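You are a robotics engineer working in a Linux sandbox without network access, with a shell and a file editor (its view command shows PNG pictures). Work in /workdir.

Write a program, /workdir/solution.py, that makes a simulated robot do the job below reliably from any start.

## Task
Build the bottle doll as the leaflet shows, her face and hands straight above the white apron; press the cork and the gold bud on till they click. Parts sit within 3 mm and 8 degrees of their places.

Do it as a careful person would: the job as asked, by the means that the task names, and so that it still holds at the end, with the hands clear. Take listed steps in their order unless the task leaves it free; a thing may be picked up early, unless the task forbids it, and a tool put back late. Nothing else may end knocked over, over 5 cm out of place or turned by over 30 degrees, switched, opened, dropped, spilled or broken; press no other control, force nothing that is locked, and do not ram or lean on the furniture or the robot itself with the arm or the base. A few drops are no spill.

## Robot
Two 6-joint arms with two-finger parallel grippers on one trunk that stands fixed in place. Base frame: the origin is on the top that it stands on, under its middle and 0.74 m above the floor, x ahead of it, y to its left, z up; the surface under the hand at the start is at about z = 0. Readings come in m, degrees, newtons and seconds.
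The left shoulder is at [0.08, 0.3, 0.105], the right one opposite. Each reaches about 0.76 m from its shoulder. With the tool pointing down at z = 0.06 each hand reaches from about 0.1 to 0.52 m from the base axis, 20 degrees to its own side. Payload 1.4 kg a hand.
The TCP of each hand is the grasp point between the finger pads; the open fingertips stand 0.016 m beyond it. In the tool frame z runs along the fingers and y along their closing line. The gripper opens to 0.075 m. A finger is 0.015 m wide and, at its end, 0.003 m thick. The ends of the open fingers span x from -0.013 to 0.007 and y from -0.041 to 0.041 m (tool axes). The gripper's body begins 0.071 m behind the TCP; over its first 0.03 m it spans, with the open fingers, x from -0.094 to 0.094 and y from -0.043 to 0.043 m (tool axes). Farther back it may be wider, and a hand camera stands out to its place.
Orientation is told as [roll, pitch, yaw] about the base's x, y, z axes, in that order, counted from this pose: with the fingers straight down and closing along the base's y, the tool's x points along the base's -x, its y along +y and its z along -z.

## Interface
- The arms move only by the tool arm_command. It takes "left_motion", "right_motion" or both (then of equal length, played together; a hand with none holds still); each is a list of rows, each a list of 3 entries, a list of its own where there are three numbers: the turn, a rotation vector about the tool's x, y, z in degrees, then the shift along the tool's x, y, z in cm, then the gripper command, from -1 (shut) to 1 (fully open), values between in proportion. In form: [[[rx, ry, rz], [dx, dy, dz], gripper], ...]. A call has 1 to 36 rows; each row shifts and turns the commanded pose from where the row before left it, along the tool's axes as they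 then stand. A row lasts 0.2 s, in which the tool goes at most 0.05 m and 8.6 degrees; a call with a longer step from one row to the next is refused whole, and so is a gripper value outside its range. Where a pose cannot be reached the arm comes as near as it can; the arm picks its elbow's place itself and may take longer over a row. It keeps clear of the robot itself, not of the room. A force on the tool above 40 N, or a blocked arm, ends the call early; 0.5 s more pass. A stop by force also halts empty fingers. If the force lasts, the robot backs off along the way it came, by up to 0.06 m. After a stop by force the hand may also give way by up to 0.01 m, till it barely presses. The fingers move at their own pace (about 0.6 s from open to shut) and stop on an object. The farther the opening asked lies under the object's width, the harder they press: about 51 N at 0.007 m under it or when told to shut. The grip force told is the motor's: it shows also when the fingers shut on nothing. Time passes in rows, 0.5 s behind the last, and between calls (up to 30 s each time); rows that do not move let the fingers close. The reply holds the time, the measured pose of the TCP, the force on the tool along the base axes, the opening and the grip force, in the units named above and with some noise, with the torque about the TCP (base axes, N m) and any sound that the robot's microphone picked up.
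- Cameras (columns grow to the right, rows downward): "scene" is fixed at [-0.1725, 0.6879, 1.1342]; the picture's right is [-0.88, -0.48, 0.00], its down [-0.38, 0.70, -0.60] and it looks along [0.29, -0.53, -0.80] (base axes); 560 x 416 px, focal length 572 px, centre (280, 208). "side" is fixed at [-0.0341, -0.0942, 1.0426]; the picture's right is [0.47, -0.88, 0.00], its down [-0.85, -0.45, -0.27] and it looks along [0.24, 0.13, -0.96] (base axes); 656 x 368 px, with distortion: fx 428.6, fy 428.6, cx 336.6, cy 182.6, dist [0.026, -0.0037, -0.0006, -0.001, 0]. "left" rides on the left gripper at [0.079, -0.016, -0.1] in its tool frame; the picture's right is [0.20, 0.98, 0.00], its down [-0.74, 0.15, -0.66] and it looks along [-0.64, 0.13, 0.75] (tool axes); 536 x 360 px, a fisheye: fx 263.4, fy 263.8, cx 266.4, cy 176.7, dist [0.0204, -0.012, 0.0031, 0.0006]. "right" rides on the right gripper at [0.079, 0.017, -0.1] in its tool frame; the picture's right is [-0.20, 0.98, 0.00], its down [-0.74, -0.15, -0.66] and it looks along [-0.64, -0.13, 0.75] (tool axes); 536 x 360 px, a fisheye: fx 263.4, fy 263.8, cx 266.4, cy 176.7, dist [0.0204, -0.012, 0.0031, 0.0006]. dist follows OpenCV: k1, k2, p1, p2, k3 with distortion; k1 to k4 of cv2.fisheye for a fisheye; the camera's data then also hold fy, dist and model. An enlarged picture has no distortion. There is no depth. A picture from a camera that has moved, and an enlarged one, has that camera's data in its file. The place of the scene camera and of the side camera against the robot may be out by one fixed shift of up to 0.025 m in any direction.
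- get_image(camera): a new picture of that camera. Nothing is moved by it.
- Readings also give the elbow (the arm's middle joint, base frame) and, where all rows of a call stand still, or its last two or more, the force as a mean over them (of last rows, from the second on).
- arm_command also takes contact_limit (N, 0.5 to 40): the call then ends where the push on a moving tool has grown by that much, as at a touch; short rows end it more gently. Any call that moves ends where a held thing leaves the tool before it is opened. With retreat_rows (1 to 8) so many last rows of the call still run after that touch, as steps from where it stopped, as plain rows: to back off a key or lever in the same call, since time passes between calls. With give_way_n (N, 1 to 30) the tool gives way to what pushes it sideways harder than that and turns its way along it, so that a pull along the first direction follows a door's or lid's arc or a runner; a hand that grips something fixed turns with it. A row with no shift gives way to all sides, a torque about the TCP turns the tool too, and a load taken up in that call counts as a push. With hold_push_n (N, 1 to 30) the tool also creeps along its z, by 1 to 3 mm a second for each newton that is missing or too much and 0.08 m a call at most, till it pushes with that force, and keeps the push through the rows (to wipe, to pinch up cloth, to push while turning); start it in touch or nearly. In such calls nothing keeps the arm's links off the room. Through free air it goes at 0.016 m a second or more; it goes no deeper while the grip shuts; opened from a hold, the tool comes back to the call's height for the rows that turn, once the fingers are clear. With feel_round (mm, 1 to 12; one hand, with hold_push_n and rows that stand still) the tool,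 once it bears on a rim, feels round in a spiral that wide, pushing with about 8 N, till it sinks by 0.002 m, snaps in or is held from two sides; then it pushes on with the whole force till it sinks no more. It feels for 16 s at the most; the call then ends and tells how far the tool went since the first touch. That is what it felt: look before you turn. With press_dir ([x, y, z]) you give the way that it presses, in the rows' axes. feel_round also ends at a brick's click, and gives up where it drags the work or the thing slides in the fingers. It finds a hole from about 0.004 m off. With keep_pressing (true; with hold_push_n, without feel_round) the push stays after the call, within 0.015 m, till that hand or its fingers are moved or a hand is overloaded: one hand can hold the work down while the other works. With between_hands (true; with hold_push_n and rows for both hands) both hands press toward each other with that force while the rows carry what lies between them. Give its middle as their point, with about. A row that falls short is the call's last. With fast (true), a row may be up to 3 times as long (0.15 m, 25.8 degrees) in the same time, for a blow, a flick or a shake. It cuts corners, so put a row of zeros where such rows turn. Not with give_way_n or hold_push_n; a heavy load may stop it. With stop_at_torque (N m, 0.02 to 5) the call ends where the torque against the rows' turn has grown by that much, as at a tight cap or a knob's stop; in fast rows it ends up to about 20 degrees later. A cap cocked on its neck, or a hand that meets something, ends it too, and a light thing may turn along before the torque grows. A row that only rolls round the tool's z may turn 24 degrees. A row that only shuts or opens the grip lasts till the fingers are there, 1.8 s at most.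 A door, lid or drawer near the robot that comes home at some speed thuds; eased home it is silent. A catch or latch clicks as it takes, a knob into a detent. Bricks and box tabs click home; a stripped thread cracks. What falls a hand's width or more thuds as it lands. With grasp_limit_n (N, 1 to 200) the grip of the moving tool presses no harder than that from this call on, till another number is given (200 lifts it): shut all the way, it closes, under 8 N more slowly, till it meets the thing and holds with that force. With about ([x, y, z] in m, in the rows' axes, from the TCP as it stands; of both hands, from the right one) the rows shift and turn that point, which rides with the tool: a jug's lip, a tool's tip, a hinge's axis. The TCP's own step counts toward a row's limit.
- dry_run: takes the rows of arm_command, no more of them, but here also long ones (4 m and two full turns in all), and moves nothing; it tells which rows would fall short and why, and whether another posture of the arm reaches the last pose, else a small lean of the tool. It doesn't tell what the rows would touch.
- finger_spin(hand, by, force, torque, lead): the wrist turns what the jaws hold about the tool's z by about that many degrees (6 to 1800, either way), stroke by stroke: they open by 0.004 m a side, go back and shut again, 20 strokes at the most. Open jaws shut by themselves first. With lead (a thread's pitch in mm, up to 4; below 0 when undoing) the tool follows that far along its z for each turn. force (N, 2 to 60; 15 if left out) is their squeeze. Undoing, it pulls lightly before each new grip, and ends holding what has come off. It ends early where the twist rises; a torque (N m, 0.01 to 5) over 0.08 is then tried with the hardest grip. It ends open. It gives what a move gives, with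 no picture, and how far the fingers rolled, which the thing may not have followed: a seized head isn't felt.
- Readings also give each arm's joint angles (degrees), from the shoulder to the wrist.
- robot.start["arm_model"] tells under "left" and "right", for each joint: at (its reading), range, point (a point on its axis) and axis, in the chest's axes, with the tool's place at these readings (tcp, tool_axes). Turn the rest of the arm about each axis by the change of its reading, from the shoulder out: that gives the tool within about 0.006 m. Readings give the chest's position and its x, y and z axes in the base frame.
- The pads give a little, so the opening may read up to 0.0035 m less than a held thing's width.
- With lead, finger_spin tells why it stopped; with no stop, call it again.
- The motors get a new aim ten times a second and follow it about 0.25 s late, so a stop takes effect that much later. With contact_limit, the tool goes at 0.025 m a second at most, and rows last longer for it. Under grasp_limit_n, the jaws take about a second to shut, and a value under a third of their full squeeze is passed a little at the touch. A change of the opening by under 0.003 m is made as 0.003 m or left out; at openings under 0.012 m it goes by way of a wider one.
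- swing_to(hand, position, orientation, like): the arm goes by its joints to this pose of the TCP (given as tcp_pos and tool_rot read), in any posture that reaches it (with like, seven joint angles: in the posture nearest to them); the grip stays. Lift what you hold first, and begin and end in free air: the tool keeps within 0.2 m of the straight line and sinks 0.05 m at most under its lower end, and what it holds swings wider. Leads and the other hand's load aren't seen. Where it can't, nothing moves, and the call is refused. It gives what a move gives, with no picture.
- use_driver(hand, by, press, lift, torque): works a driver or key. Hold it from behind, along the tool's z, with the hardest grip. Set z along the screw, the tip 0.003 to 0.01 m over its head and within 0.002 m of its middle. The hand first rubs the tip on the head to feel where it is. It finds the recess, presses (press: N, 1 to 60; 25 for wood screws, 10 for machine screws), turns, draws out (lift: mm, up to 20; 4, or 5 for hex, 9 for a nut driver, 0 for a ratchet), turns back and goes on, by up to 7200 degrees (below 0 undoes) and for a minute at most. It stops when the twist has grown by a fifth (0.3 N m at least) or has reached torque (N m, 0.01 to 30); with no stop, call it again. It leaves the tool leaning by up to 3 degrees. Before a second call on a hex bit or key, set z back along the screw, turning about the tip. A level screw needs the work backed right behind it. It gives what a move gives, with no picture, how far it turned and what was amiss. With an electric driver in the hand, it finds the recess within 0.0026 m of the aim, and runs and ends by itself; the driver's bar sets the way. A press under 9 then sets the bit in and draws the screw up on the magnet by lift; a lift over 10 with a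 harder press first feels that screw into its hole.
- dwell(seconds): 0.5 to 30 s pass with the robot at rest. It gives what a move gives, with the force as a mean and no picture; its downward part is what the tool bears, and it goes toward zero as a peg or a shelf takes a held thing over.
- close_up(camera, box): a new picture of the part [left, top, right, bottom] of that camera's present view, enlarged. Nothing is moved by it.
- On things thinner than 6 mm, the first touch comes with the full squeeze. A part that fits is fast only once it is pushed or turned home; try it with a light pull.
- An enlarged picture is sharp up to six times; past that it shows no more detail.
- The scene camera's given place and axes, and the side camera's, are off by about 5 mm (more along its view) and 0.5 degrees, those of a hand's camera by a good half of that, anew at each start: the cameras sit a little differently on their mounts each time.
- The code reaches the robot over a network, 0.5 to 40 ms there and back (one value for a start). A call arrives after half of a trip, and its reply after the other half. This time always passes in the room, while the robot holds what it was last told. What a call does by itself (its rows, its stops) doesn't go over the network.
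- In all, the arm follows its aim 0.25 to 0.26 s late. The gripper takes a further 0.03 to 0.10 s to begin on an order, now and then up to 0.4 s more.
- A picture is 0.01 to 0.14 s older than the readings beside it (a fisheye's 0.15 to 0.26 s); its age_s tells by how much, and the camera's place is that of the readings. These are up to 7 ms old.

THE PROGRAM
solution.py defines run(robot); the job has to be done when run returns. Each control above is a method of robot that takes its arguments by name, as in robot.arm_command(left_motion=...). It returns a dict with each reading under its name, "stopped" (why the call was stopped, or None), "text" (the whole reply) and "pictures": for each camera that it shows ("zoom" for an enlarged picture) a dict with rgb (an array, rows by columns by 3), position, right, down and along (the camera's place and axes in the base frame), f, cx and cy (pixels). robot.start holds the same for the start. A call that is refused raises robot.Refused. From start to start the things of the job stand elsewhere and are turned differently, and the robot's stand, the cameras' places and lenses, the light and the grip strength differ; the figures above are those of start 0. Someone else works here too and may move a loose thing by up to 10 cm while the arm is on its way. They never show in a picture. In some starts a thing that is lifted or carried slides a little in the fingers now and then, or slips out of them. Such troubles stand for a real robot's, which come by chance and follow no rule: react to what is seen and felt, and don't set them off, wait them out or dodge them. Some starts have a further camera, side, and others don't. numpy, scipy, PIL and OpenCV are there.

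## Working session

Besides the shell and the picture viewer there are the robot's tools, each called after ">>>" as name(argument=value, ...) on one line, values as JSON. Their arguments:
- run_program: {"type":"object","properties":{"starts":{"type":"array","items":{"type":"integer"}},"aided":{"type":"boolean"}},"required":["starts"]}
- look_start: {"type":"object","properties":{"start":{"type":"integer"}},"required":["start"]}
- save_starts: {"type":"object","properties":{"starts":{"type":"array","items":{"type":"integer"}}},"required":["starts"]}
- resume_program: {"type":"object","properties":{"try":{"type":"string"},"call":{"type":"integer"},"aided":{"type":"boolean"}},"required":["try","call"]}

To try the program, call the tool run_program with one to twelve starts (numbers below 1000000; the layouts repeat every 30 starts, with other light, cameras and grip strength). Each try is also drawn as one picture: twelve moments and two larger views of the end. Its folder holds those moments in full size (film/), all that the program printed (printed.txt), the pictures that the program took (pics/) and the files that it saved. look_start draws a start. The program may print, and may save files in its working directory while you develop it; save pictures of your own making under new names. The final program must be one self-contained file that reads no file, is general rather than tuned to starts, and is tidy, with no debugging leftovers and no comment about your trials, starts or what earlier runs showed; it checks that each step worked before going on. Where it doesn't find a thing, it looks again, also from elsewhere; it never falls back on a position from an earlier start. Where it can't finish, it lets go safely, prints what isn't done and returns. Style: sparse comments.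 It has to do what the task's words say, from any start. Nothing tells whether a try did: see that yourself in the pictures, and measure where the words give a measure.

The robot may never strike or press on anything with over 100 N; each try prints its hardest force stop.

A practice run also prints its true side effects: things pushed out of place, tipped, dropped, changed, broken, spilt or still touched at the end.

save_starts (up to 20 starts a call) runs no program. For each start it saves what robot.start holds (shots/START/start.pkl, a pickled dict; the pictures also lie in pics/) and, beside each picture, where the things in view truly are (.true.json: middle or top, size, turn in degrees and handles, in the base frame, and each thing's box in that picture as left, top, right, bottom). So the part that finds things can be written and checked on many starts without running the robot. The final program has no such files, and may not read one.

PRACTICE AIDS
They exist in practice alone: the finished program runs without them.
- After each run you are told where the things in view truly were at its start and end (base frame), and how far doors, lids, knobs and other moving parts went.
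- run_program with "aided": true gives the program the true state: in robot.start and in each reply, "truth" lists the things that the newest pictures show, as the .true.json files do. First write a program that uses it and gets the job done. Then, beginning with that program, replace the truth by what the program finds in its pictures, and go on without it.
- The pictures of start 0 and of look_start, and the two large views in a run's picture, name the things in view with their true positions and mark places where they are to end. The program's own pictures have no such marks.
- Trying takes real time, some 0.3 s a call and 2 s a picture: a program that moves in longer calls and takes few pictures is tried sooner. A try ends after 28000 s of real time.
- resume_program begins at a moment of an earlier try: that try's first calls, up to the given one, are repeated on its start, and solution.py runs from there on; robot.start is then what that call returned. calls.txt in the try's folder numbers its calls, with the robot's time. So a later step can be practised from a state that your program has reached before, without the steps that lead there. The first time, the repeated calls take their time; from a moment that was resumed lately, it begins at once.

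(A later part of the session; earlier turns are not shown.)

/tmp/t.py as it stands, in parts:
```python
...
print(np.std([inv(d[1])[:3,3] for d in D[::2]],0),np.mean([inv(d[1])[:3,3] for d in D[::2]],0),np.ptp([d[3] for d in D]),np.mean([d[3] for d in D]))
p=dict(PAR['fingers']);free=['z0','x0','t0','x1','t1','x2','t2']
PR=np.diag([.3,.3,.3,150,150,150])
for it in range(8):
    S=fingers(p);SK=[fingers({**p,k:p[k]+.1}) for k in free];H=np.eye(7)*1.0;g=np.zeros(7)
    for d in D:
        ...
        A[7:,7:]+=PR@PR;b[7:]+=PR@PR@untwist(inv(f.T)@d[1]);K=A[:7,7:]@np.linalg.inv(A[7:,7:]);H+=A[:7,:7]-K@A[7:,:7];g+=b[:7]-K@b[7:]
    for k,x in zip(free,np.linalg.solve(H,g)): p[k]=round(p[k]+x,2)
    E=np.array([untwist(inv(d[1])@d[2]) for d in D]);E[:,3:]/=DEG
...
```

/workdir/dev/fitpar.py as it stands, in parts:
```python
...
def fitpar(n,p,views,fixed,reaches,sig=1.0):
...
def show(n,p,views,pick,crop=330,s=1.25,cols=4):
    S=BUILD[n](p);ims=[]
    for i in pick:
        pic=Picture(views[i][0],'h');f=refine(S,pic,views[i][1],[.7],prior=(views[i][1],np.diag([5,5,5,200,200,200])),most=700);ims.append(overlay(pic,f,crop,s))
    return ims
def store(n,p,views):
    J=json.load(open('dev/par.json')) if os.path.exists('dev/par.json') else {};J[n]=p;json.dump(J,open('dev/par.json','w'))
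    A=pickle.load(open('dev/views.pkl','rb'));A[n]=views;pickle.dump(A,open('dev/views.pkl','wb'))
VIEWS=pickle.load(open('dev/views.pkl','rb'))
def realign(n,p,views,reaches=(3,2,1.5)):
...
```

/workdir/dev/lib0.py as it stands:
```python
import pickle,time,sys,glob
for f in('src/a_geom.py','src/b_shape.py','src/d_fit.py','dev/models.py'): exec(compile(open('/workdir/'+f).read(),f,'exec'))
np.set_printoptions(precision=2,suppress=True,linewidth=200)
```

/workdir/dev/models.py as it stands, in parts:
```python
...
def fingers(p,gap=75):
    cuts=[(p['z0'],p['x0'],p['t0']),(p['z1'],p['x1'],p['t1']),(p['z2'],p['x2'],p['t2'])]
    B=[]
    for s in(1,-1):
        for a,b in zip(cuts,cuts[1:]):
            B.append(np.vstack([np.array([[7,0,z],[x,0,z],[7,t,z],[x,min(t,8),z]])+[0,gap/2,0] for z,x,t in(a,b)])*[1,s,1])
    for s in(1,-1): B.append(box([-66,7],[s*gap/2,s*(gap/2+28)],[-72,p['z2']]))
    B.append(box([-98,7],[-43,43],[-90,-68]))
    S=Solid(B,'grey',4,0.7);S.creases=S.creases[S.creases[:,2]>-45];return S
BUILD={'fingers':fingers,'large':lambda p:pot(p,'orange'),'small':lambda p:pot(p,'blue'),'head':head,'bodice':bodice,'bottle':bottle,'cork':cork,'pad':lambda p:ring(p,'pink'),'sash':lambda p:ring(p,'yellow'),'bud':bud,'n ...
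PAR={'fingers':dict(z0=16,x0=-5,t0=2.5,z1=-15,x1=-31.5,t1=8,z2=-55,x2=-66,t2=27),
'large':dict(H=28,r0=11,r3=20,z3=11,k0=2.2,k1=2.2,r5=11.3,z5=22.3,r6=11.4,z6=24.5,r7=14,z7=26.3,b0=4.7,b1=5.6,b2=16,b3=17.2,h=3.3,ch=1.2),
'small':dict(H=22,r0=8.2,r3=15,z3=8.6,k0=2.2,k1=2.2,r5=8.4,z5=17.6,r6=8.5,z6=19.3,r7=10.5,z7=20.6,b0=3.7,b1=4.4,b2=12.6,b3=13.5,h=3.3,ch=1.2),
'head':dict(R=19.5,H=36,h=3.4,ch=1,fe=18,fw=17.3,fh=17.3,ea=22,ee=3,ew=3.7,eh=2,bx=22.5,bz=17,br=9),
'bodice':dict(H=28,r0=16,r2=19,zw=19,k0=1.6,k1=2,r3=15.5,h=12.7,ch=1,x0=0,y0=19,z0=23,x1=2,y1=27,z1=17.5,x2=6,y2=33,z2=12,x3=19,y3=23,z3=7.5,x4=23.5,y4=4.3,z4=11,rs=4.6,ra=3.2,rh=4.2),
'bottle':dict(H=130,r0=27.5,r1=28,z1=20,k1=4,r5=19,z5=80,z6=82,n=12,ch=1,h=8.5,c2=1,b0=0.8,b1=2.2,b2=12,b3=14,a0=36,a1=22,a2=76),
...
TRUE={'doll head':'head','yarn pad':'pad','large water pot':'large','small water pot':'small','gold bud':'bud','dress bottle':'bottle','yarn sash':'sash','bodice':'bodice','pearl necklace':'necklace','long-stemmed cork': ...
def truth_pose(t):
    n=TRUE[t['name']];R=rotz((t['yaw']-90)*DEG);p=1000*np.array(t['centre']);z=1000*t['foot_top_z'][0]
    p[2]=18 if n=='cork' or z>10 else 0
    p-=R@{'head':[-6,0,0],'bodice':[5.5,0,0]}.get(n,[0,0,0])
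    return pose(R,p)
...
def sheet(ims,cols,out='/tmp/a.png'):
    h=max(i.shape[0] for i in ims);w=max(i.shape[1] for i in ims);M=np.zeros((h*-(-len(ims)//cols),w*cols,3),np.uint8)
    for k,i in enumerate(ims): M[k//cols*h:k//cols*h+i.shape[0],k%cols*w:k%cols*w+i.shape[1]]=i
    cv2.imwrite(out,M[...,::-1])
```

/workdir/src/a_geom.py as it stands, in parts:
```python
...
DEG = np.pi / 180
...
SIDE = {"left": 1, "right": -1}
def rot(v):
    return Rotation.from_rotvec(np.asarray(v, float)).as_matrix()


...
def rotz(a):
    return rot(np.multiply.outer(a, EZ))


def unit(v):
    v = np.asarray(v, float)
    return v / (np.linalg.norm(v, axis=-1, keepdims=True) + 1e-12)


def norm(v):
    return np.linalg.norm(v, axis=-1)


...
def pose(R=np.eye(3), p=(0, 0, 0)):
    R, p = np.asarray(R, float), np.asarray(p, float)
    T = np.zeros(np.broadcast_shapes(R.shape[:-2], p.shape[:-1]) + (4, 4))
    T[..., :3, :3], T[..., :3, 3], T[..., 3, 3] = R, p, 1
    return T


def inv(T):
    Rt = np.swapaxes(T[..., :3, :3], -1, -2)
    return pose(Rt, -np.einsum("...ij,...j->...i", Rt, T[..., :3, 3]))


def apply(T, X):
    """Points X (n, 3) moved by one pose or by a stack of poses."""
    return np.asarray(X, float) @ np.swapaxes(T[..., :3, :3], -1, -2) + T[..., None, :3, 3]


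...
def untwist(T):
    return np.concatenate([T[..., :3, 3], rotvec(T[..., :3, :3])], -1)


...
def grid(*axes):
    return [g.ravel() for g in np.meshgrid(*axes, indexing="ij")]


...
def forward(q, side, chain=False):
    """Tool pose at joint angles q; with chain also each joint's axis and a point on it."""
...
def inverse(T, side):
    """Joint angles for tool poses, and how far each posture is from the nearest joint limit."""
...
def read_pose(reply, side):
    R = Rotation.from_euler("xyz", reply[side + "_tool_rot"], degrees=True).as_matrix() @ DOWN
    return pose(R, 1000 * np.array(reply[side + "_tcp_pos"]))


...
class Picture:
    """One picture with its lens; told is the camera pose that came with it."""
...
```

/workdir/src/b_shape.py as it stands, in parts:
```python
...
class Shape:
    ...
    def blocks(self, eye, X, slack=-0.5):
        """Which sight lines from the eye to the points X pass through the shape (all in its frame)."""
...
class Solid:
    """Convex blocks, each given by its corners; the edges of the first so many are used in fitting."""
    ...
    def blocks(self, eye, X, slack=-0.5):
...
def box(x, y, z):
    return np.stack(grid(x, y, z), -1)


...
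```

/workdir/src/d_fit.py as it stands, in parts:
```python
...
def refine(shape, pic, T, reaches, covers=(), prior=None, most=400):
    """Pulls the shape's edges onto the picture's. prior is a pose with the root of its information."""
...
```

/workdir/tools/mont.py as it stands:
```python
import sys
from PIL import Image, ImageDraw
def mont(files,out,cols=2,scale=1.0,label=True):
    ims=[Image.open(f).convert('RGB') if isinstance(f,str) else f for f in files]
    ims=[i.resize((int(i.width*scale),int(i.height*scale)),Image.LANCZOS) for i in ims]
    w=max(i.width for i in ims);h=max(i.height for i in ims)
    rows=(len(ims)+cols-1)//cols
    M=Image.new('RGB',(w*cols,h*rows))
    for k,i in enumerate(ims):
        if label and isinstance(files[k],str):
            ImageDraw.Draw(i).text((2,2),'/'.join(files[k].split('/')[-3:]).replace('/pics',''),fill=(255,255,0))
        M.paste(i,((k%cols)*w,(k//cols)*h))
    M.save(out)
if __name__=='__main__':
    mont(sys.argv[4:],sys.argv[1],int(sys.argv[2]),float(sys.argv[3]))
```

View /tmp/a.png

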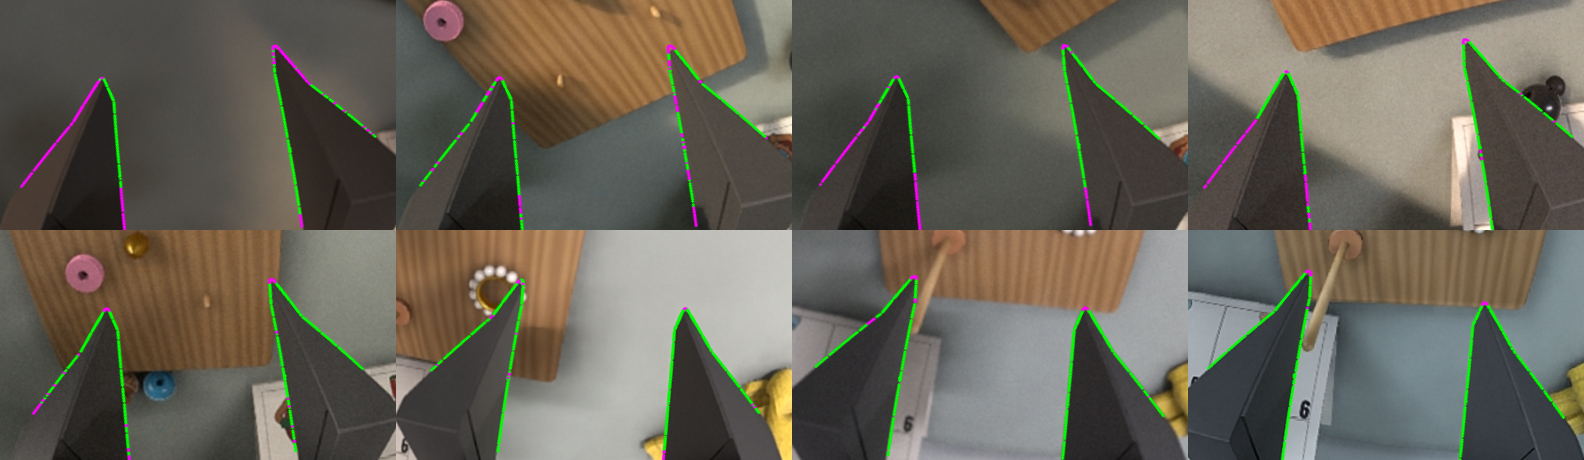

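```bash
cd /workdir; python3 - <<'E'
s=open('dev/models.py').read()
s=s.replace("""cuts=[(p['z0'],p['x0'],p['t0']),(p['z1'],p['x1'],p['t1']),(p['z2'],p['x2'],p['t2'])]""","""cuts=[[p[k+i] for k in 'zxtay'] for i in '012']""")
s=s.replace("""np.array([[7,0,z],[x,0,z],[7,t,z],[x,min(t,8),z]])+[0,gap/2,0] for z,x,t in(a,b)""","""np.array([[e,y,z],[x,y,z],[e,t,z],[x,y+1,z]])+[0,gap/2,0] for z,x,t,e,y in(a,b)""")
s=s.replace("dict(z0=16,x0=-5,","dict(a0=6,a1=7,a2=7,y0=0,y1=0,y2=0,z0=16,x0=-5,")
open('dev/models.py','w').write(s)
s=open('/tmp/t.py').read()
s=s.replace("free=['z0','x0','t0','x1','t1','x2','t2']","free=['z0','x0','t0','x1','t1','x2','t2','a0','a1','a2','y0','y1','y2','z1'];N=len(free)").replace("np.eye(7)*1.0","np.eye(N)*.5").replace("zeros(7)","zeros(N)").replace("7:","N:").replace(":7",":N").replace("range(8)","range(10)").replace("round(p[k]+x,2)","round(float(p[k]+x),2)")
open('dev/fitfingers.py','w').write(s)
E
python3 dev/fitfingers.py
cat > dev/campose.py <<'E'
exec(open('/workdir/dev/lib0.py').read())
class World:
    radius=20
    def __init__(s,items): s.items=items
    def outline(s,eye,most=400):
        out=[];s.owner=[]
        for k,(S,T) in enumerate(s.items):
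            B=inv(T);X,m,a,b=S.outline(apply(B,[eye])[0],200 if isinstance(S,Solid) else 120 if S.radius>60 else 40);X=apply(T,X);m=m@T[:3,:3].T;ok=np.ones(len(X),bool)
            for j,(S2,T2) in enumerate(s.items):
                if j!=k and len(X): ok&=~S2.blocks(apply(inv(T2),[eye])[0],apply(inv(T2),X),-.7)
            out.append((X[ok],m[ok],a[ok],b[ok]))
        return [np.concatenate(x) for x in zip(*out)]
SH={n:BUILD[n](PAR[n]) for n in('head','bodice','small','pad','sash','bottle','cork')};SH['board']=Solid([box([-100,100],[-120,120],[0,18])],'wood',step=3);F=fingers(PAR['fingers'])
OUT={}
for d in sys.argv[1:]:
    L=pickle.load(open(d+'/log.pkl','rb'));st=L[0][2];items=[]
    for t in st['truth']:
        if 'board' in t['name']: items.append((SH['board'],pose(rotz(t['yaw']*DEG),np.array(t['centre'])*[1000,1000,0])))
        elif TRUE.get(t['name']) in SH: items.append((SH[TRUE[t['name']]],truth_pose(t)))
    W=World(items);last=st;rec=[];mount={}
    for c in SIDE:
        pic=Picture(st['pictures'][c],c);T=inv(pic.told)@read_pose(st,c);mount[c]=refine(F,pic,T,[8,4,2,1.5],prior=(T,np.diag([.3,.3,.3,150,150,150]))).T
    prevq={}
    for n,k,r in L:
        if 'left_tcp_pos' in r: before,last=last,r
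        if n!='get_image': continue
        c=k['camera'];pic=Picture(r['pictures'][c],c);best=None;H=read_pose(last,c)
        for a,b in zip(*grid(np.array([-4,0,4])*DEG,np.array([-4,0,4])*DEG)):
            T=pose(rot([a,b,0]))@inv(pic.told)
            f=refine(W,pic,T,[22,14,8],[(F,mount[c])])
            if best is None or f.score>best.score: best=f
        f=refine(W,pic,best.T,[6,4,3],[(F,mount[c])]) if best.count else best
        rec.append(dict(c=c,H=H,told=pic.told,mount=mount[c],fit=f,q=np.array(last[c+'_joint angles']),q0=np.array(before[c+'_joint angles']),data=r['pictures'][c]))
    OUT[d]=rec;print(d,np.array([r['fit'].score for r in rec]))
    pickle.dump(rec,open(d+'/cam.pkl','wb'))
E
(python3 dev/campose.py runs/005_start10 & python3 dev/campose.py runs/005_start12; wait) 2>&1 | tail -20
```

```text
[0.39 0.29 0.36] [  78.66  -16.35 -101.07] 0.20000000000000284 74.99
{'a0': 9.52, 'a1': 8.87, 'a2': 9.29, 'y0': -2.05, 'y1': -1.36, 'y2': 1.86, 'z0': 8.63, 'x0': -1.8, 't0': 0.67, 'z1': -14.71, 'x1': -22.47, 't1': 5.22, 'z2': -55, 'x2': -60.92, 't2': 21.4}
mean [ 0.15 -1.2  -0.71  0.13  0.02 -0.02] [-0.15  0.76  0.77 -0.11  0.02  0.06] std [2.65 2.17 2.6  0.18 0.12 0.13] max [9.38 5.68 6.5  0.46 0.31 0.36]
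[0.29 0.39 0.42 0.49 0.64 0.73 0.85]
runs/005_start12 [0.39 0.32 0.4  0.32 0.41 0.4  0.36 0.36 0.33 0.37 0.39 0.34 0.39 0.28 0.37 0.4  0.36 0.36 0.4  0.28 0.37 0.39 0.22 0.44 0.37 0.34 0.31 0.33 0.33 0.35 0.42 0.33 0.35 0.48 0.35 0.3  0.36 0.43 0.42
 0.38 0.55 0.35 0.38 0.37 0.37 0.43 0.45 0.43 0.41 0.38 0.46 0.33 0.41 0.4  0.35 0.37 0.45 0.36 0.37 0.37 0.43 0.37 0.38 0.36 0.62 0.37 0.39 0.38 0.36 0.41 0.38 0.37]
runs/005_start10 [0.53 0.4  0.22 0.43 0.45 0.16 0.49 0.16 0.34 0.46 0.27 0.42 0.47 0.44 0.25 0.24 0.46 0.44 0.18 0.42 0.44 0.48 0.45 0.5  0.29 0.49 0.42 0.47 0.45 0.41 0.48 0.21 0.44 0.22 0.47 0.4  0.45 0.53 0.49
 0.47 0.46 0.47 0.43 0.42 0.45 0.6  0.64 0.5  0.44 0.49 0.6  0.48 0.45 0.47 0.43 0.44 0.43 0.44 0.46 0.43 0.46 0.35 0.47 0.46 0.53 0.5  0.44 0.47 0.36 0.43 0.47 0.43]
```

```bash
cd /workdir; cat > /tmp/t.py <<'E'
exec(open('/workdir/dev/lib0.py').read())
from scipy.optimize import least_squares
for d in('runs/005_start10','runs/005_start12'):
  rec=pickle.load(open(d+'/cam.pkl','rb'))
  for c in SIDE:
    R=[r for r in rec if r['c']==c and r['fit'].score>0.3]
    E=np.array([untwist(inv(r['H'])@inv(r['fit'].T)@r['mount']) for r in R]);E[:,3:]/=DEG
    good=np.array([np.sqrt(np.diag(np.linalg.inv(r['fit'].root.T@r['fit'].root))) for r in R]);
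    print(d,c,len(R),'tool-frame err mean',E.mean(0),'std',E.std(0))
    if d.endswith('10') and c=='right':
        for r,e,g in zip(R,E,good): print(r['q'].round(0),e.round(1),np.sign(r['q']-r['q0']).astype(int),(g[3:].max()/DEG).round(2))
E
python3 /tmp/t.py
```

```text
runs/005_start10 left 26 tool-frame err mean [10.88  4.38  7.62  0.15  4.22  2.85] std [ 6.46 10.13  2.29  3.28  1.19  1.49]
runs/005_start10 right 36 tool-frame err mean [ 1.71  4.71 -2.49  0.98 -1.36  1.41] std [2.91 2.91 3.2  1.05 0.92 0.54]
[ 33. -19.   0. 103.  83. 100. -31.] [-1.2  4.7 -2.4  2.1 -1.   2. ] [0 0 0 0 0 0 0] 0.2
[-12. -16.   0.  98.  82.  76. -64.] [ 2.6  0.8 -3.9  1.8 -0.3  1.1] [0 0 0 0 0 0 0] 0.19
[ 43.  32.   0.  46.  78.  75. -29.] [-0.3  3.6  1.   2.  -0.7  0.9] [ 0  0  0  0  0 -1  0] 0.12
[ 47.  18.   0.  60.  85.  70. -37.] [ 0.3  4.6  3.3  2.4 -0.4  0.9] [0 0 0 0 0 0 0] 0.15
[ 19. -34.   0. 123.  48.  98.  30.] [ 0.1  4.8 -5.  -0.  -2.1  1.6] [-1  0  0  0  0  0  0] 0.12
[ 36. -15.   0. 112.  46. 101. -13.] [ 1.2  1.5 -3.7  1.3 -1.8  1.5] [0 0 0 0 0 0 0] 0.12
[ 19. -31.   0. 113.  65.  77. -49.] [-0.8  3.1 -4.   2.  -0.4  0.8] [0 0 0 0 0 0 0] 0.17
[ 23.  -9.   0.  92.  66.  86. -44.] [ 3.8  5.7 -5.5  2.3 -0.8  1.8] [0 0 0 0 0 0 0] 0.2
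[58. -4.  0. 88. 51. 94. 19.] [ 3.7  8.9 -0.9  1.  -2.   1. ] [0 0 0 0 0 0 0] 0.21
[-12. -33.   0. 122.  59.  78. -65.] [ 1.7 -0.2 -4.8  1.7 -0.3  1.2] [0 0 0 0 0 0 0] 0.14
[  1. -40.   0. 119.  60.  90. -59.] [ 0.2 -0.3 -5.7  1.8 -0.2  1.6] [0 0 0 0 0 0 0] 0.16
[25. 12.  0. 77. 70. 87. 57.] [ 0.9  4.8  2.4  0.1 -2.4  1.7] [0 0 0 0 0 0 0] 0.16
[ 32. -10.   0.  95.  53. 104.  -1.] [ 1.   2.4 -4.6  0.8 -1.8  1.9] [0 0 0 0 0 0 0] 0.18
[55.  2.  0. 72. 79. 80. -8.] [ 1.6  7.9  0.9  1.9 -1.4  0.9] [0 0 0 0 0 0 0] 0.18
[ 34. -34.   0. 121.  58. 109.  84.] [ 4.   9.7 -8.3 -1.1 -1.1  2.2] [0 0 0 0 0 0 0] 0.24
[ 35. -20.   0.  99.  78.  70. -51.] [ 1.8  6.6 -1.4  2.4 -0.3  0.9] [0 0 0 0 0 0 0] 0.19
[ 17. -18.   0. 102.  68.  82.  27.] [ 1.7  4.3 -3.6  0.2 -2.2  1.2] [0 0 0 0 0 0 0] 0.15
[46. 31.  0. 54. 69. 94. 24.] [ 1.7  5.1  0.2  0.6 -2.1  1.4] [0 0 0 0 0 0 0] 0.12
[31. 31.  0. 56. 75. 70. 20.] [ 2.   3.6  1.2  0.7 -1.9  0.6] [0 0 0 0 0 0 0] 0.13
[ 40.  -8.   0.  92.  77. 129.  12.] [ 1.   4.3 -4.9  1.  -1.9  2.7] [ 0  0  0  0  1  0 -1] 0.21
[ 60.  14.   0.  64.  74. 118.  37.] [ 2.6  3.2  2.1 -0.7 -2.6  1.3] [0 0 0 0 0 0 0] 0.2
[ 68.  12.   0.  72.  85. 106.  25.] [ 3.6  8.7 -0.2  1.  -2.1  1.5] [1 0 0 0 0 0 0] 0.15
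[ 30. -29.   0. 112.  68.  70. -99.] [-1.8  5.3 -3.8  1.8  1.4  0.8] [0 0 0 0 0 0 0] 0.13
[ 65.   0.   0.  86.  70. 114.  75.] [ 8.   7.1 -1.6 -0.8 -2.4  1.7] [0 0 0 0 0 0 0] 0.14
[ 31. -12.   0.  96.  78. 104.  59.] [ 2.5 10.4 -3.6  0.  -2.   2.2] [0 0 0 0 0 0 0] 0.14
[ 51.  15.   0.  75.  80. 117.  87.] [ 4.9  8.2 -0.2 -0.5 -1.9  2.5] [1 0 0 0 0 0 0] 0.13
[ 24.  -6.   0.  90.  67. 107. -41.] [-4.4 -1.3 -2.9  0.8 -0.2  1.6] [0 0 0 0 0 0 0] 0.25
[ 32.  12.   0.  81.  60.  57. -17.] [ 3.2  2.6 -0.3  1.7 -1.2  0.4] [0 0 0 0 0 0 0] 0.15
[ 37.  25.   0.  53.  77. 106.  40.] [ 1.7  4.9 -2.7 -0.1 -2.3  1.8] [ 0  0  0  0  0 -1  0] 0.18
[44. 29.  0. 53. 72. 88. 42.] [ 1.9  4.1 -0.1  0.1 -2.1  1.2] [0 0 0 0 0 0 0] 0.16
[ 44. -10.   0.  90.  83.  92.  40.] [ 5.   5.6  0.3  0.1 -2.7  1.5] [0 0 0 0 0 0 0] 0.13
[ 33.  -1.   0.  87.  62.  70. -62.] [-1.5  4.5 -1.3  1.9  0.   0.6] [0 0 0 0 0 0 0] 0.13
[-30.  -4.   0.  94.  79.  63. -38.] [  6.7  -0.6 -11.1   1.7  -1.    1.2] [0 0 0 0 0 0 0] 0.17
[ 60. -41.   0. 115.  72. 119. -18.] [-6.   8.9 -9.4  2.5 -0.8  1.9] [0 0 0 0 0 0 0] 0.17
[ 47.  -4.   0.  88.  61. 109. -24.] [-0.2  7.  -4.   1.7 -1.5  1.7] [0 0 0 0 0 0 0] 0.15
[ 62. -13.   0.  99.  58.  99.  76.] [ 8.6  4.7 -0.7 -1.  -2.2  1. ] [0 0 0 0 0 0 0] 0.15
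runs/005_start12 left 33 tool-frame err mean [ 2.35 -2.69 -1.05  0.6  -1.03  0.6 ] std [2.54 2.34 2.49 0.64 0.55 0.3 ]
runs/005_start12 right 36 tool-frame err mean [ 2.18  3.   -1.3   0.6  -0.38  0.06] std [1.74 1.59 2.78 0.29 0.34 0.19]
```

```bash
cd /workdir; cat > dev/errmodel.py <<'E'
exec(open('/workdir/dev/lib0.py').read())
def adj(T):
    R,p=T[:3,:3],T[:3,3];A=np.zeros((6,6));A[:3,:3]=A[3:,3:]=R;A[:3,3:]=np.cross(p,R.T).T;return A
def torques(q,side):
    T,ax,pt=forward(q,side,True);com=[(pt[1]+pt[2])/2,(pt[2]+pt[3])/2,pt[4],apply(T,[[-44,0,-90]])[0]];m=[1.2,1.0,.4,.9];first=[1,2,3,5]
    return np.array([sum(np.cross(c-pt[j],[0,0,-9.81e-3*mm])@ax[j] for c,mm,f in zip(com,m,first) if f>=j) for j in range(6)])
def basis(r,side,prev):
    q=inverse(r['H'],side)[0];T,ax,pt=forward(q,side,True);Rt=T[:3,:3].T
    J=np.array([np.r_[Rt@np.cross(a,T[:3,3]-p),Rt@a] for a,p in zip(ax,pt)]).T
    tau=torques(q,side);base=adj(inv(T)@pose(p=pt[0]))
    out={'off':(J,3*DEG),'sag':(J*tau,np.array([1,.3,.3,1,1,2])*DEG),'gain':(J*(q-[0,0,1.5,1,0,0]),.03),'back':(J*np.sign(q-prev),.5*DEG),'gsign':(J*np.tanh(tau/.1),.5*DEG),
     'base':(base,np.array([3,3,3,.01,.01,.01])),'tool':(np.eye(6),np.array([2,2,2,.005,.005,.005])),
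     'len':(np.array([np.r_[Rt@unit(pt[i+1]-pt[i]),0,0,0] for i in(1,2,3)]).T,2),
     'twist':(np.array([np.r_[Rt@np.cross(unit(pt[i+1]-pt[i]),T[:3,3]-pt[i]),Rt@unit(pt[i+1]-pt[i])] for i in(1,2,3)]).T,.01),
     'sin':(np.c_[J*np.sin(q),J*np.cos(q)],.01)}
    return out,q
def solve(R,side,keys,verbose=False):
    A=[];b=[];W=[]
    for r in R:
        B=r['B'];A.append(np.hstack([B[k][0]*B[k][1] for k in keys]));Ht=inv(r['fit'].T)@r['mount'];b.append(untwist(inv(r['H'])@Ht))
        Jw=r['fit'].root@adj(Ht)*0.5;C=np.linalg.inv(Jw.T@Jw)+np.diag([.5,.5,.5,.001,.001,.001])**2;W.append(np.linalg.cholesky(np.linalg.inv(C)).T)
    A,b,W=map(np.array,(A,b,W));w=np.ones(len(R))
    for it in range(8):
        M=(w[:,None,None]*W@A).reshape(-1,A.shape[2]);y=(w[:,None]*np.einsum('nij,nj->ni',W,b)).ravel()
        x=np.linalg.solve(M.T@M+np.eye(M.shape[1]),M.T@y);res=b-A@x;chi=norm(np.einsum('nij,nj->ni',W,res));w=1/np.sqrt(1+(chi/4)**2)
    res[:,3:]/=DEG
    print('  ',keys,'chi',np.median(chi).round(2),'res',np.median(abs(res),0)*1.48)
    if verbose:
        i=0
        for k in keys:
            n=B[k][0].shape[1];v=x[i:i+n]*B[k][1];i+=n;print('       ',k,v/DEG if k in('off','sag','back','gsign','twist','sin') else v*100 if k=='gain' else v*[1,1,1,57,57,57] if n==6 else v)
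for d in('runs/005_start10','runs/005_start12'):
  rec=pickle.load(open(d+'/cam.pkl','rb'))
  for c in SIDE:
    R=[r for r in rec if r['c']==c];prev=np.zeros(6)
    for r in R: r['B'],prev=basis(r,c,prev)
    R=[r for r in R if r['fit'].score>0.3];print(d,c)
    solve(R,c,['off']);solve(R,c,['off','tool'])
    for k in('sag','gain','back','gsign','base','len','twist'): solve(R,c,['off','tool',k])
    solve(R,c,['off','tool','sag','gain','back','gsign','base','len','twist'],True)
E
python3 dev/errmodel.py
```

```text
runs/005_start10 left
   ['off'] chi 9.75 res [4.45 6.04 4.13 0.54 0.58 0.41]
   ['off', 'tool'] chi 9.92 res [4.51 4.49 3.66 0.48 0.61 0.36]
   ['off', 'tool', 'sag'] chi 10.1 res [4.53 4.48 3.62 0.43 0.55 0.35]
   ['off', 'tool', 'gain'] chi 8.13 res [3.83 3.75 2.87 0.45 0.59 0.57]
   ['off', 'tool', 'back'] chi 8.15 res [3.55 3.5  3.35 0.42 0.51 0.51]
   ['off', 'tool', 'gsign'] chi 9.71 res [4.58 4.46 3.7  0.45 0.6  0.35]
   ['off', 'tool', 'base'] chi 2.36 res [1.31 0.94 0.92 0.21 0.25 0.2 ]
   ['off', 'tool', 'len'] chi 9.68 res [4.58 4.69 3.62 0.45 0.6  0.35]
   ['off', 'tool', 'twist'] chi 9.22 res [4.93 4.82 3.77 0.38 0.57 0.27]
   ['off', 'tool', 'sag', 'gain', 'back', 'gsign', 'base', 'len', 'twist'] chi 1.35 res [1.   0.86 0.81 0.18 0.21 0.14]
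        off [-0.62 -0.45  0.94  4.32  1.44  1.99]
        tool [ 0.68 -0.86  1.01  0.08  0.03  0.03]
        sag [ 0.    0.1  -0.02  0.7  -0.11  0.  ]
        gain [ 0.03  0.26  0.82  0.79 -0.7   0.02]
        back [-0.11  0.   -0.01  0.02 -0.03 -0.05]
        gsign [ 0.   -0.01  0.03  0.12  0.08  0.  ]
        base [19.54  0.64 -1.2   0.5  -0.91 -0.02]
        len [-0.25 -0.08  1.28]
        twist [ 0.06 -0.23  0.18]
runs/005_start10 right
   ['off'] chi 6.62 res [5.68 2.98 3.62 0.91 1.   0.34]
   ['off', 'tool'] chi 4.84 res [2.92 3.52 2.58 0.67 0.58 0.37]
   ['off', 'tool', 'sag'] chi 4.2 res [2.94 2.61 2.   0.52 0.55 0.4 ]
   ['off', 'tool', 'gain'] chi 4.27 res [3.16 2.79 2.01 0.46 0.52 0.35]
   ['off', 'tool', 'back'] chi 4.61 res [2.56 3.4  2.57 0.62 0.58 0.41]
   ['off', 'tool', 'gsign'] chi 4.81 res [2.99 3.37 2.61 0.68 0.57 0.37]
   ['off', 'tool', 'base'] chi 2.66 res [1.96 1.85 1.08 0.29 0.31 0.18]
   ['off', 'tool', 'len'] chi 4.15 res [2.5  2.39 1.93 0.45 0.41 0.36]
   ['off', 'tool', 'twist'] chi 4.81 res [3.13 3.47 2.66 0.65 0.54 0.32]
   ['off', 'tool', 'sag', 'gain', 'back', 'gsign', 'base', 'len', 'twist'] chi 2.21 res [1.76 1.52 0.77 0.24 0.3  0.19]
        off [-0.04  0.39 -0.29 -1.44 -0.6   1.84]
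        tool [ 1.39  1.34 -2.52  0.06 -0.24 -0.  ]
        sag [ 0.    0.07  0.04 -0.04 -0.12  0.  ]
        gain [ 0.34 -0.45  0.24 -0.06  0.11  0.11]
        back [-0.13 -0.02 -0.02  0.01 -0.01 -0.05]
        gsign [ 0.    0.1  -0.01 -0.06  0.1   0.  ]
        base [-4.91  0.01 -1.07 -0.17 -1.11 -0.  ]
        len [-0.86 -1.57  0.05]
        twist [-0.05  0.02 -0.14]
runs/005_start12 left
   ['off'] chi 4.95 res [5.33 2.9  2.15 0.41 1.05 0.32]
   ['off', 'tool'] chi 3.84 res [2.53 2.07 2.17 0.44 0.78 0.32]
   ['off', 'tool', 'sag'] chi 3.65 res [2.45 1.52 2.1  0.37 0.73 0.29]
   ['off', 'tool', 'gain'] chi 3.51 res [2.59 1.69 1.95 0.35 0.68 0.29]
   ['off', 'tool', 'back'] chi 3.51 res [2.71 1.44 2.01 0.39 0.72 0.28]
   ['off', 'tool', 'gsign'] chi 3.92 res [2.78 2.13 2.18 0.52 0.84 0.31]
   ['off', 'tool', 'base'] chi 2.1 res [0.94 1.35 1.16 0.2  0.27 0.23]
   ['off', 'tool', 'len'] chi 3.94 res [2.53 1.29 1.99 0.38 0.76 0.31]
   ['off', 'tool', 'twist'] chi 3.77 res [2.34 1.84 1.99 0.25 0.75 0.32]
   ['off', 'tool', 'sag', 'gain', 'back', 'gsign', 'base', 'len', 'twist'] chi 1.45 res [1.06 1.08 0.99 0.16 0.19 0.14]
        off [ 0.6  -0.2   0.67 -1.39 -1.24  0.53]
        tool [ 1.04 -0.76 -0.95  0.21 -0.25  0.02]
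        sag [ 0.    0.08  0.05  0.12 -0.07 -0.  ]
        gain [ 0.14 -0.49  0.01  0.16 -0.27 -0.11]
        back [-0.15 -0.01 -0.01 -0.   -0.01 -0.02]
        gsign [ 0.   -0.01  0.02 -0.02  0.09 -0.  ]
        base [-1.89  2.22  0.03  0.25 -1.1   0.02]
        len [ 0.75 -0.9   1.27]
        twist [-0.13 -0.24  0.09]
runs/005_start12 rightTraceback (most recent call last):
  File "/workdir/dev/errmodel.py", line 38, in <module>
    solve(R,c,['off']);solve(R,c,['off','tool'])
    ~~~~~^^^^^^^^^^^^^
  File "/workdir/dev/errmodel.py", line 21, in solve
    Jw=r['fit'].root@adj(Ht)*0.5;C=np.linalg.inv(Jw.T@Jw)+np.diag([.5,.5,.5,.001,.001,.001])**2;W.append(np.linalg.cholesky(np.linalg.inv(C)).T)
                                                                                                         ~~~~~~~~~~~~~~~~~~^^^^^^^^^^^^^^^^^^
    r = gufunc(a, signature=signature)
    raise LinAlgError("Matrix is not positive definite")
numpy.linalg.LinAlgError: Matrix is not positive definite
```

```bash
cd /workdir; python3 - <<'E'
s=open('dev/errmodel.py').read()
s=s.replace("     'sin':","     'rotonly':(J*np.array([0,0,0,1,1,1])[:,None],2*DEG),'baseT':(base[:,:3],20),'baseR':(base[:,3:5],.02),'baseY':(base[:,4:5],.02),'worldrot':(np.r_[np.zeros((3,3)),Rt],.02),'lin':(np.hstack([base[:,:3]*v for v in T[:3,3]-[350,300*SIDE[side],150]]),.02),\n     'sin':")
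s=s.replace("Jw.T@Jw)+","Jw.T@Jw+np.eye(6)*1e-3)+").replace("np.linalg.cholesky(np.linalg.inv(C)).T","np.linalg.inv(np.linalg.cholesky((C+C.T)/2))")
s=s[:s.index("    solve(R,c,['off']);")]+"""    for k in(['off','tool','baseT'],['off','tool','baseT','sag'],['off','tool','baseT','baseY'],['off','tool','baseT','worldrot'],['rotonly','tool','baseT','lin'],['off','tool','baseT','baseR','rotonly'],['off','tool','baseT','baseR','lin'],['off','tool','baseT','baseR','sin']): solve(R,c,k)
    solve(R,c,['off','tool','baseT','baseR','back','sag'],True)
"""
open('dev/errmodel.py','w').write(s)
E
python3 dev/errmodel.py
```

```text
runs/005_start10 left
   ['off', 'tool', 'baseT'] chi 4.7 res [2.39 1.48 2.59 0.39 0.52 0.18]
   ['off', 'tool', 'baseT', 'sag'] chi 4.23 res [2.76 1.18 2.23 0.34 0.57 0.19]
   ['off', 'tool', 'baseT', 'baseY'] chi 3.22 res [1.75 1.7  1.83 0.31 0.34 0.2 ]
   ['off', 'tool', 'baseT', 'worldrot'] chi 2.97 res [1.99 1.72 2.   0.24 0.29 0.2 ]
   ['rotonly', 'tool', 'baseT', 'lin'] chi 4.79 res [2.15 3.12 2.95 0.3  0.39 0.19]
   ['off', 'tool', 'baseT', 'baseR', 'rotonly'] chi 2.04 res [1.28 1.19 1.11 0.2  0.22 0.21]
   ['off', 'tool', 'baseT', 'baseR', 'lin'] chi 1.96 res [0.92 1.15 0.99 0.17 0.16 0.18]
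   ['off', 'tool', 'baseT', 'baseR', 'sin'] chi 1.74 res [1.31 1.11 0.87 0.16 0.27 0.19]
   ['off', 'tool', 'baseT', 'baseR', 'back', 'sag'] chi 1.61 res [1.23 1.24 0.86 0.2  0.21 0.18]
        off [-0.75 -0.13 -0.08  5.23  1.31  2.06]
        tool [ 0.65 -0.82  0.63  0.11  0.02  0.03]
        baseT [20.12  0.49 -4.77]
        baseR [ 0.01 -0.02]
        back [-0.1  -0.    0.    0.02 -0.02 -0.05]
        sag [ 0.    0.04  0.1   0.22  0.81 -0.  ]
runs/005_start10 right
   ['off', 'tool', 'baseT'] chi 4.03 res [2.56 2.46 1.4  0.49 0.41 0.39]
   ['off', 'tool', 'baseT', 'sag'] chi 3.91 res [2.39 2.3  1.35 0.47 0.47 0.4 ]
   ['off', 'tool', 'baseT', 'baseY'] chi 2.71 res [2.06 2.06 1.01 0.24 0.27 0.15]
   ['off', 'tool', 'baseT', 'worldrot'] chi 2.91 res [1.89 2.42 1.02 0.34 0.37 0.23]
   ['rotonly', 'tool', 'baseT', 'lin'] chi 3.65 res [1.77 2.24 1.74 0.37 0.31 0.4 ]
   ['off', 'tool', 'baseT', 'baseR', 'rotonly'] chi 2.55 res [1.71 1.71 0.93 0.3  0.27 0.18]
   ['off', 'tool', 'baseT', 'baseR', 'lin'] chi 2.48 res [1.5  1.67 0.99 0.27 0.25 0.16]
   ['off', 'tool', 'baseT', 'baseR', 'sin'] chi 2.4 res [2.02 1.52 1.05 0.27 0.31 0.18]
   ['off', 'tool', 'baseT', 'baseR', 'back', 'sag'] chi 2.21 res [1.68 1.52 0.83 0.29 0.29 0.21]
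        off [ 0.1   0.72 -0.95 -1.43 -0.66  1.79]
        tool [ 1.14  1.33 -2.34  0.03 -0.21 -0.  ]
        baseT [-6.13 -0.86 -2.83]
        baseR [-0.   -0.02]
        back [-0.12 -0.03 -0.02  0.01 -0.01 -0.04]
        sag [ 0.    0.03  0.18 -0.11  0.31 -0.  ]
runs/005_start12 left
   ['off', 'tool', 'baseT'] chi 3.89 res [2.59 1.83 1.96 0.39 0.8  0.32]
   ['off', 'tool', 'baseT', 'sag'] chi 3.7 res [2.51 1.59 2.11 0.37 0.77 0.3 ]
   ['off', 'tool', 'baseT', 'baseY'] chi 2.32 res [1.3  1.43 1.24 0.21 0.33 0.25]
   ['off', 'tool', 'baseT', 'worldrot'] chi 2.56 res [1.51 1.39 1.54 0.2  0.26 0.2 ]
   ['rotonly', 'tool', 'baseT', 'lin'] chi 3.06 res [2.03 1.18 0.89 0.25 0.57 0.22]
   ['off', 'tool', 'baseT', 'baseR', 'rotonly'] chi 2.09 res [1.16 1.35 1.11 0.22 0.27 0.21]
   ['off', 'tool', 'baseT', 'baseR', 'lin'] chi 2.01 res [1.27 1.21 1.17 0.22 0.31 0.19]
   ['off', 'tool', 'baseT', 'baseR', 'sin'] chi 1.86 res [1.03 1.2  1.03 0.19 0.23 0.16]
   ['off', 'tool', 'baseT', 'baseR', 'back', 'sag'] chi 1.59 res [1.08 1.14 0.91 0.15 0.2  0.16]
        off [ 0.37  0.09  0.72 -1.31 -1.42  0.57]
        tool [ 1.03 -0.93 -0.83  0.19 -0.26  0.02]
        baseT [-2.28  2.48 -0.54]
        baseR [ 0.   -0.02]
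        back [-0.14 -0.01 -0.01 -0.01 -0.02 -0.03]
        sag [ 0.    0.04  0.03  0.    0.49 -0.  ]
runs/005_start12 right
   ['off', 'tool', 'baseT'] chi 3.23 res [1.33 1.58 1.19 0.37 0.34 0.22]
   ['off', 'tool', 'baseT', 'sag'] chi 3.01 res [1.38 1.78 1.21 0.31 0.36 0.23]
   ['off', 'tool', 'baseT', 'baseY'] chi 2.44 res [1.11 1.34 0.95 0.2  0.24 0.16]
   ['off', 'tool', 'baseT', 'worldrot'] chi 2.6 res [1.15 1.45 1.22 0.27 0.3  0.15]
   ['rotonly', 'tool', 'baseT', 'lin'] chi 2.75 res [1.41 1.49 1.32 0.28 0.31 0.17]
   ['off', 'tool', 'baseT', 'baseR', 'rotonly'] chi 2.37 res [0.98 1.22 1.2  0.28 0.24 0.15]
   ['off', 'tool', 'baseT', 'baseR', 'lin'] chi 2.28 res [0.86 1.3  1.13 0.27 0.24 0.14]
   ['off', 'tool', 'baseT', 'baseR', 'sin'] chi 1.91 res [0.95 1.33 0.97 0.19 0.2  0.15]
   ['off', 'tool', 'baseT', 'baseR', 'back', 'sag'] chi 1.68 res [0.9  1.32 0.82 0.18 0.21 0.1 ]
        off [ 0.    1.06 -1.62  0.38 -0.02  0.32]
        tool [ 1.22  1.42 -2.53  0.16 -0.23 -0.02]
        baseT [-2.24 -0.42 -4.04]
        baseR [-0.   -0.01]
        back [-0.14 -0.01 -0.01 -0.   -0.04 -0.05]
        sag [ 0.    0.01  0.13 -0.1   0.3  -0.  ]
```

```bash
cd /workdir; cat > /tmp/t.py <<'E'
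exec(open('/workdir/dev/fitpar.py').read())
ims=[]
def scaled(views,k): return [(v[0],pose(v[1][:3,:3],v[1][:3,3]*k),v[2],v[3]) for v in views]
q=dict(PAR['small']);q.update(r0=9,r3=16,z3=9.5,k1=2.1,r5=9.2,z5=18,r6=9.2,z6=19.4,r7=11.1,z7=20.7,b0=3,b1=3.7,b2=12.7,b3=14,h=3.4,ch=1.2)
v=realign('small',q,scaled(VIEWS['small'],1.066));v=fitpar('small',q,v,['H','r3','r0','k0','k1'],[1.5,1.5,1,1,.7,.7],.5);store('small',q,v);ims+=show('small',q,v,[0,2],350,1.1)
p={k:x*(1 if k in('h','ch','k0','k1') else 21/16 if k[0]=='r' else 28/22) for k,x in q.items()}
v=realign('large',p,scaled(VIEWS['large'],.945));v=fitpar('large',p,v,['H','r3','r0','k0','k1'],[1.5,1.5,1,1,.7,.7],.5);store('large',p,v);ims+=show('large',p,v,[0,2],350,1.1)
for n,fx,pick in(('bud',['H','r1'],[1,6]),('pad',['H','h'],[0,2])):
    p=dict(PAR[n]);v=realign(n,p,VIEWS[n]);v=fitpar(n,p,v,fx,[1.5,1.5,1,1,.7,.7]);store(n,p,v);ims+=show(n,p,v,pick,200,1.92)
sheet(ims,4)
E
python3 /tmp/t.py; python3 dev/initviews.py cork,bottle; python3 tools/mont.py /tmp/b.png 1 0.8 /tmp/bottle.png
```

```text
small [0.59 0.59 0.54 0.54] {'H': 22, 'r0': 9, 'r3': 16, 'z3': 9.41, 'k0': 2.2, 'k1': 2.1, 'r5': 8.98, 'z5': 18.58, 'r6': 8.9, 'z6': 19.76, 'r7': 11.11, 'z7': 20.54, 'b0': 2.9, 'b1': 3.74, 'b2': 12.8, 'b3': 14.64, 'h': 3.4, 'ch': 1.24} dist ratio [1.   0.99 0.99 0.99]
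large [0.57 0.41 0.41 0.43] {'H': 28.0, 'r0': 11.81, 'r3': 21.0, 'z3': 11.51, 'k0': 2.2, 'k1': 2.1, 'r5': 10.97, 'z5': 24.48, 'r6': 11.62, 'z6': 24.67, 'r7': 14.51, 'z7': 26.21, 'b0': 3.74, 'b1': 4.77, 'b2': 16.41, 'b3': 18.78, 'h': 3.34, 'ch': 1.21} dist ratio [0.97 0.97 0.98 0.98]
bud [0.44 0.49 0.48 0.55 0.44 0.49 0.46 0.47] {'H': 22, 'r0': 6.54, 'r1': 8, 'z1': 7.44, 'k0': 3.17, 'k1': 1.91, 'r4': 0.65} dist ratio [0.95 0.97 0.97 0.94 0.95 0.95 0.94 0.92]
pad [0.44 0.43 0.46] {'r': 14.16, 'H': 8, 'h': 3.4, 'ch': 1.17} dist ratio [1.02 1.01 1.02]
cork build 0.36072301864624023 12636 443
24 27.674556493759155
bottle build 0.6290230751037598 20165 931
24 30.221173763275146
```

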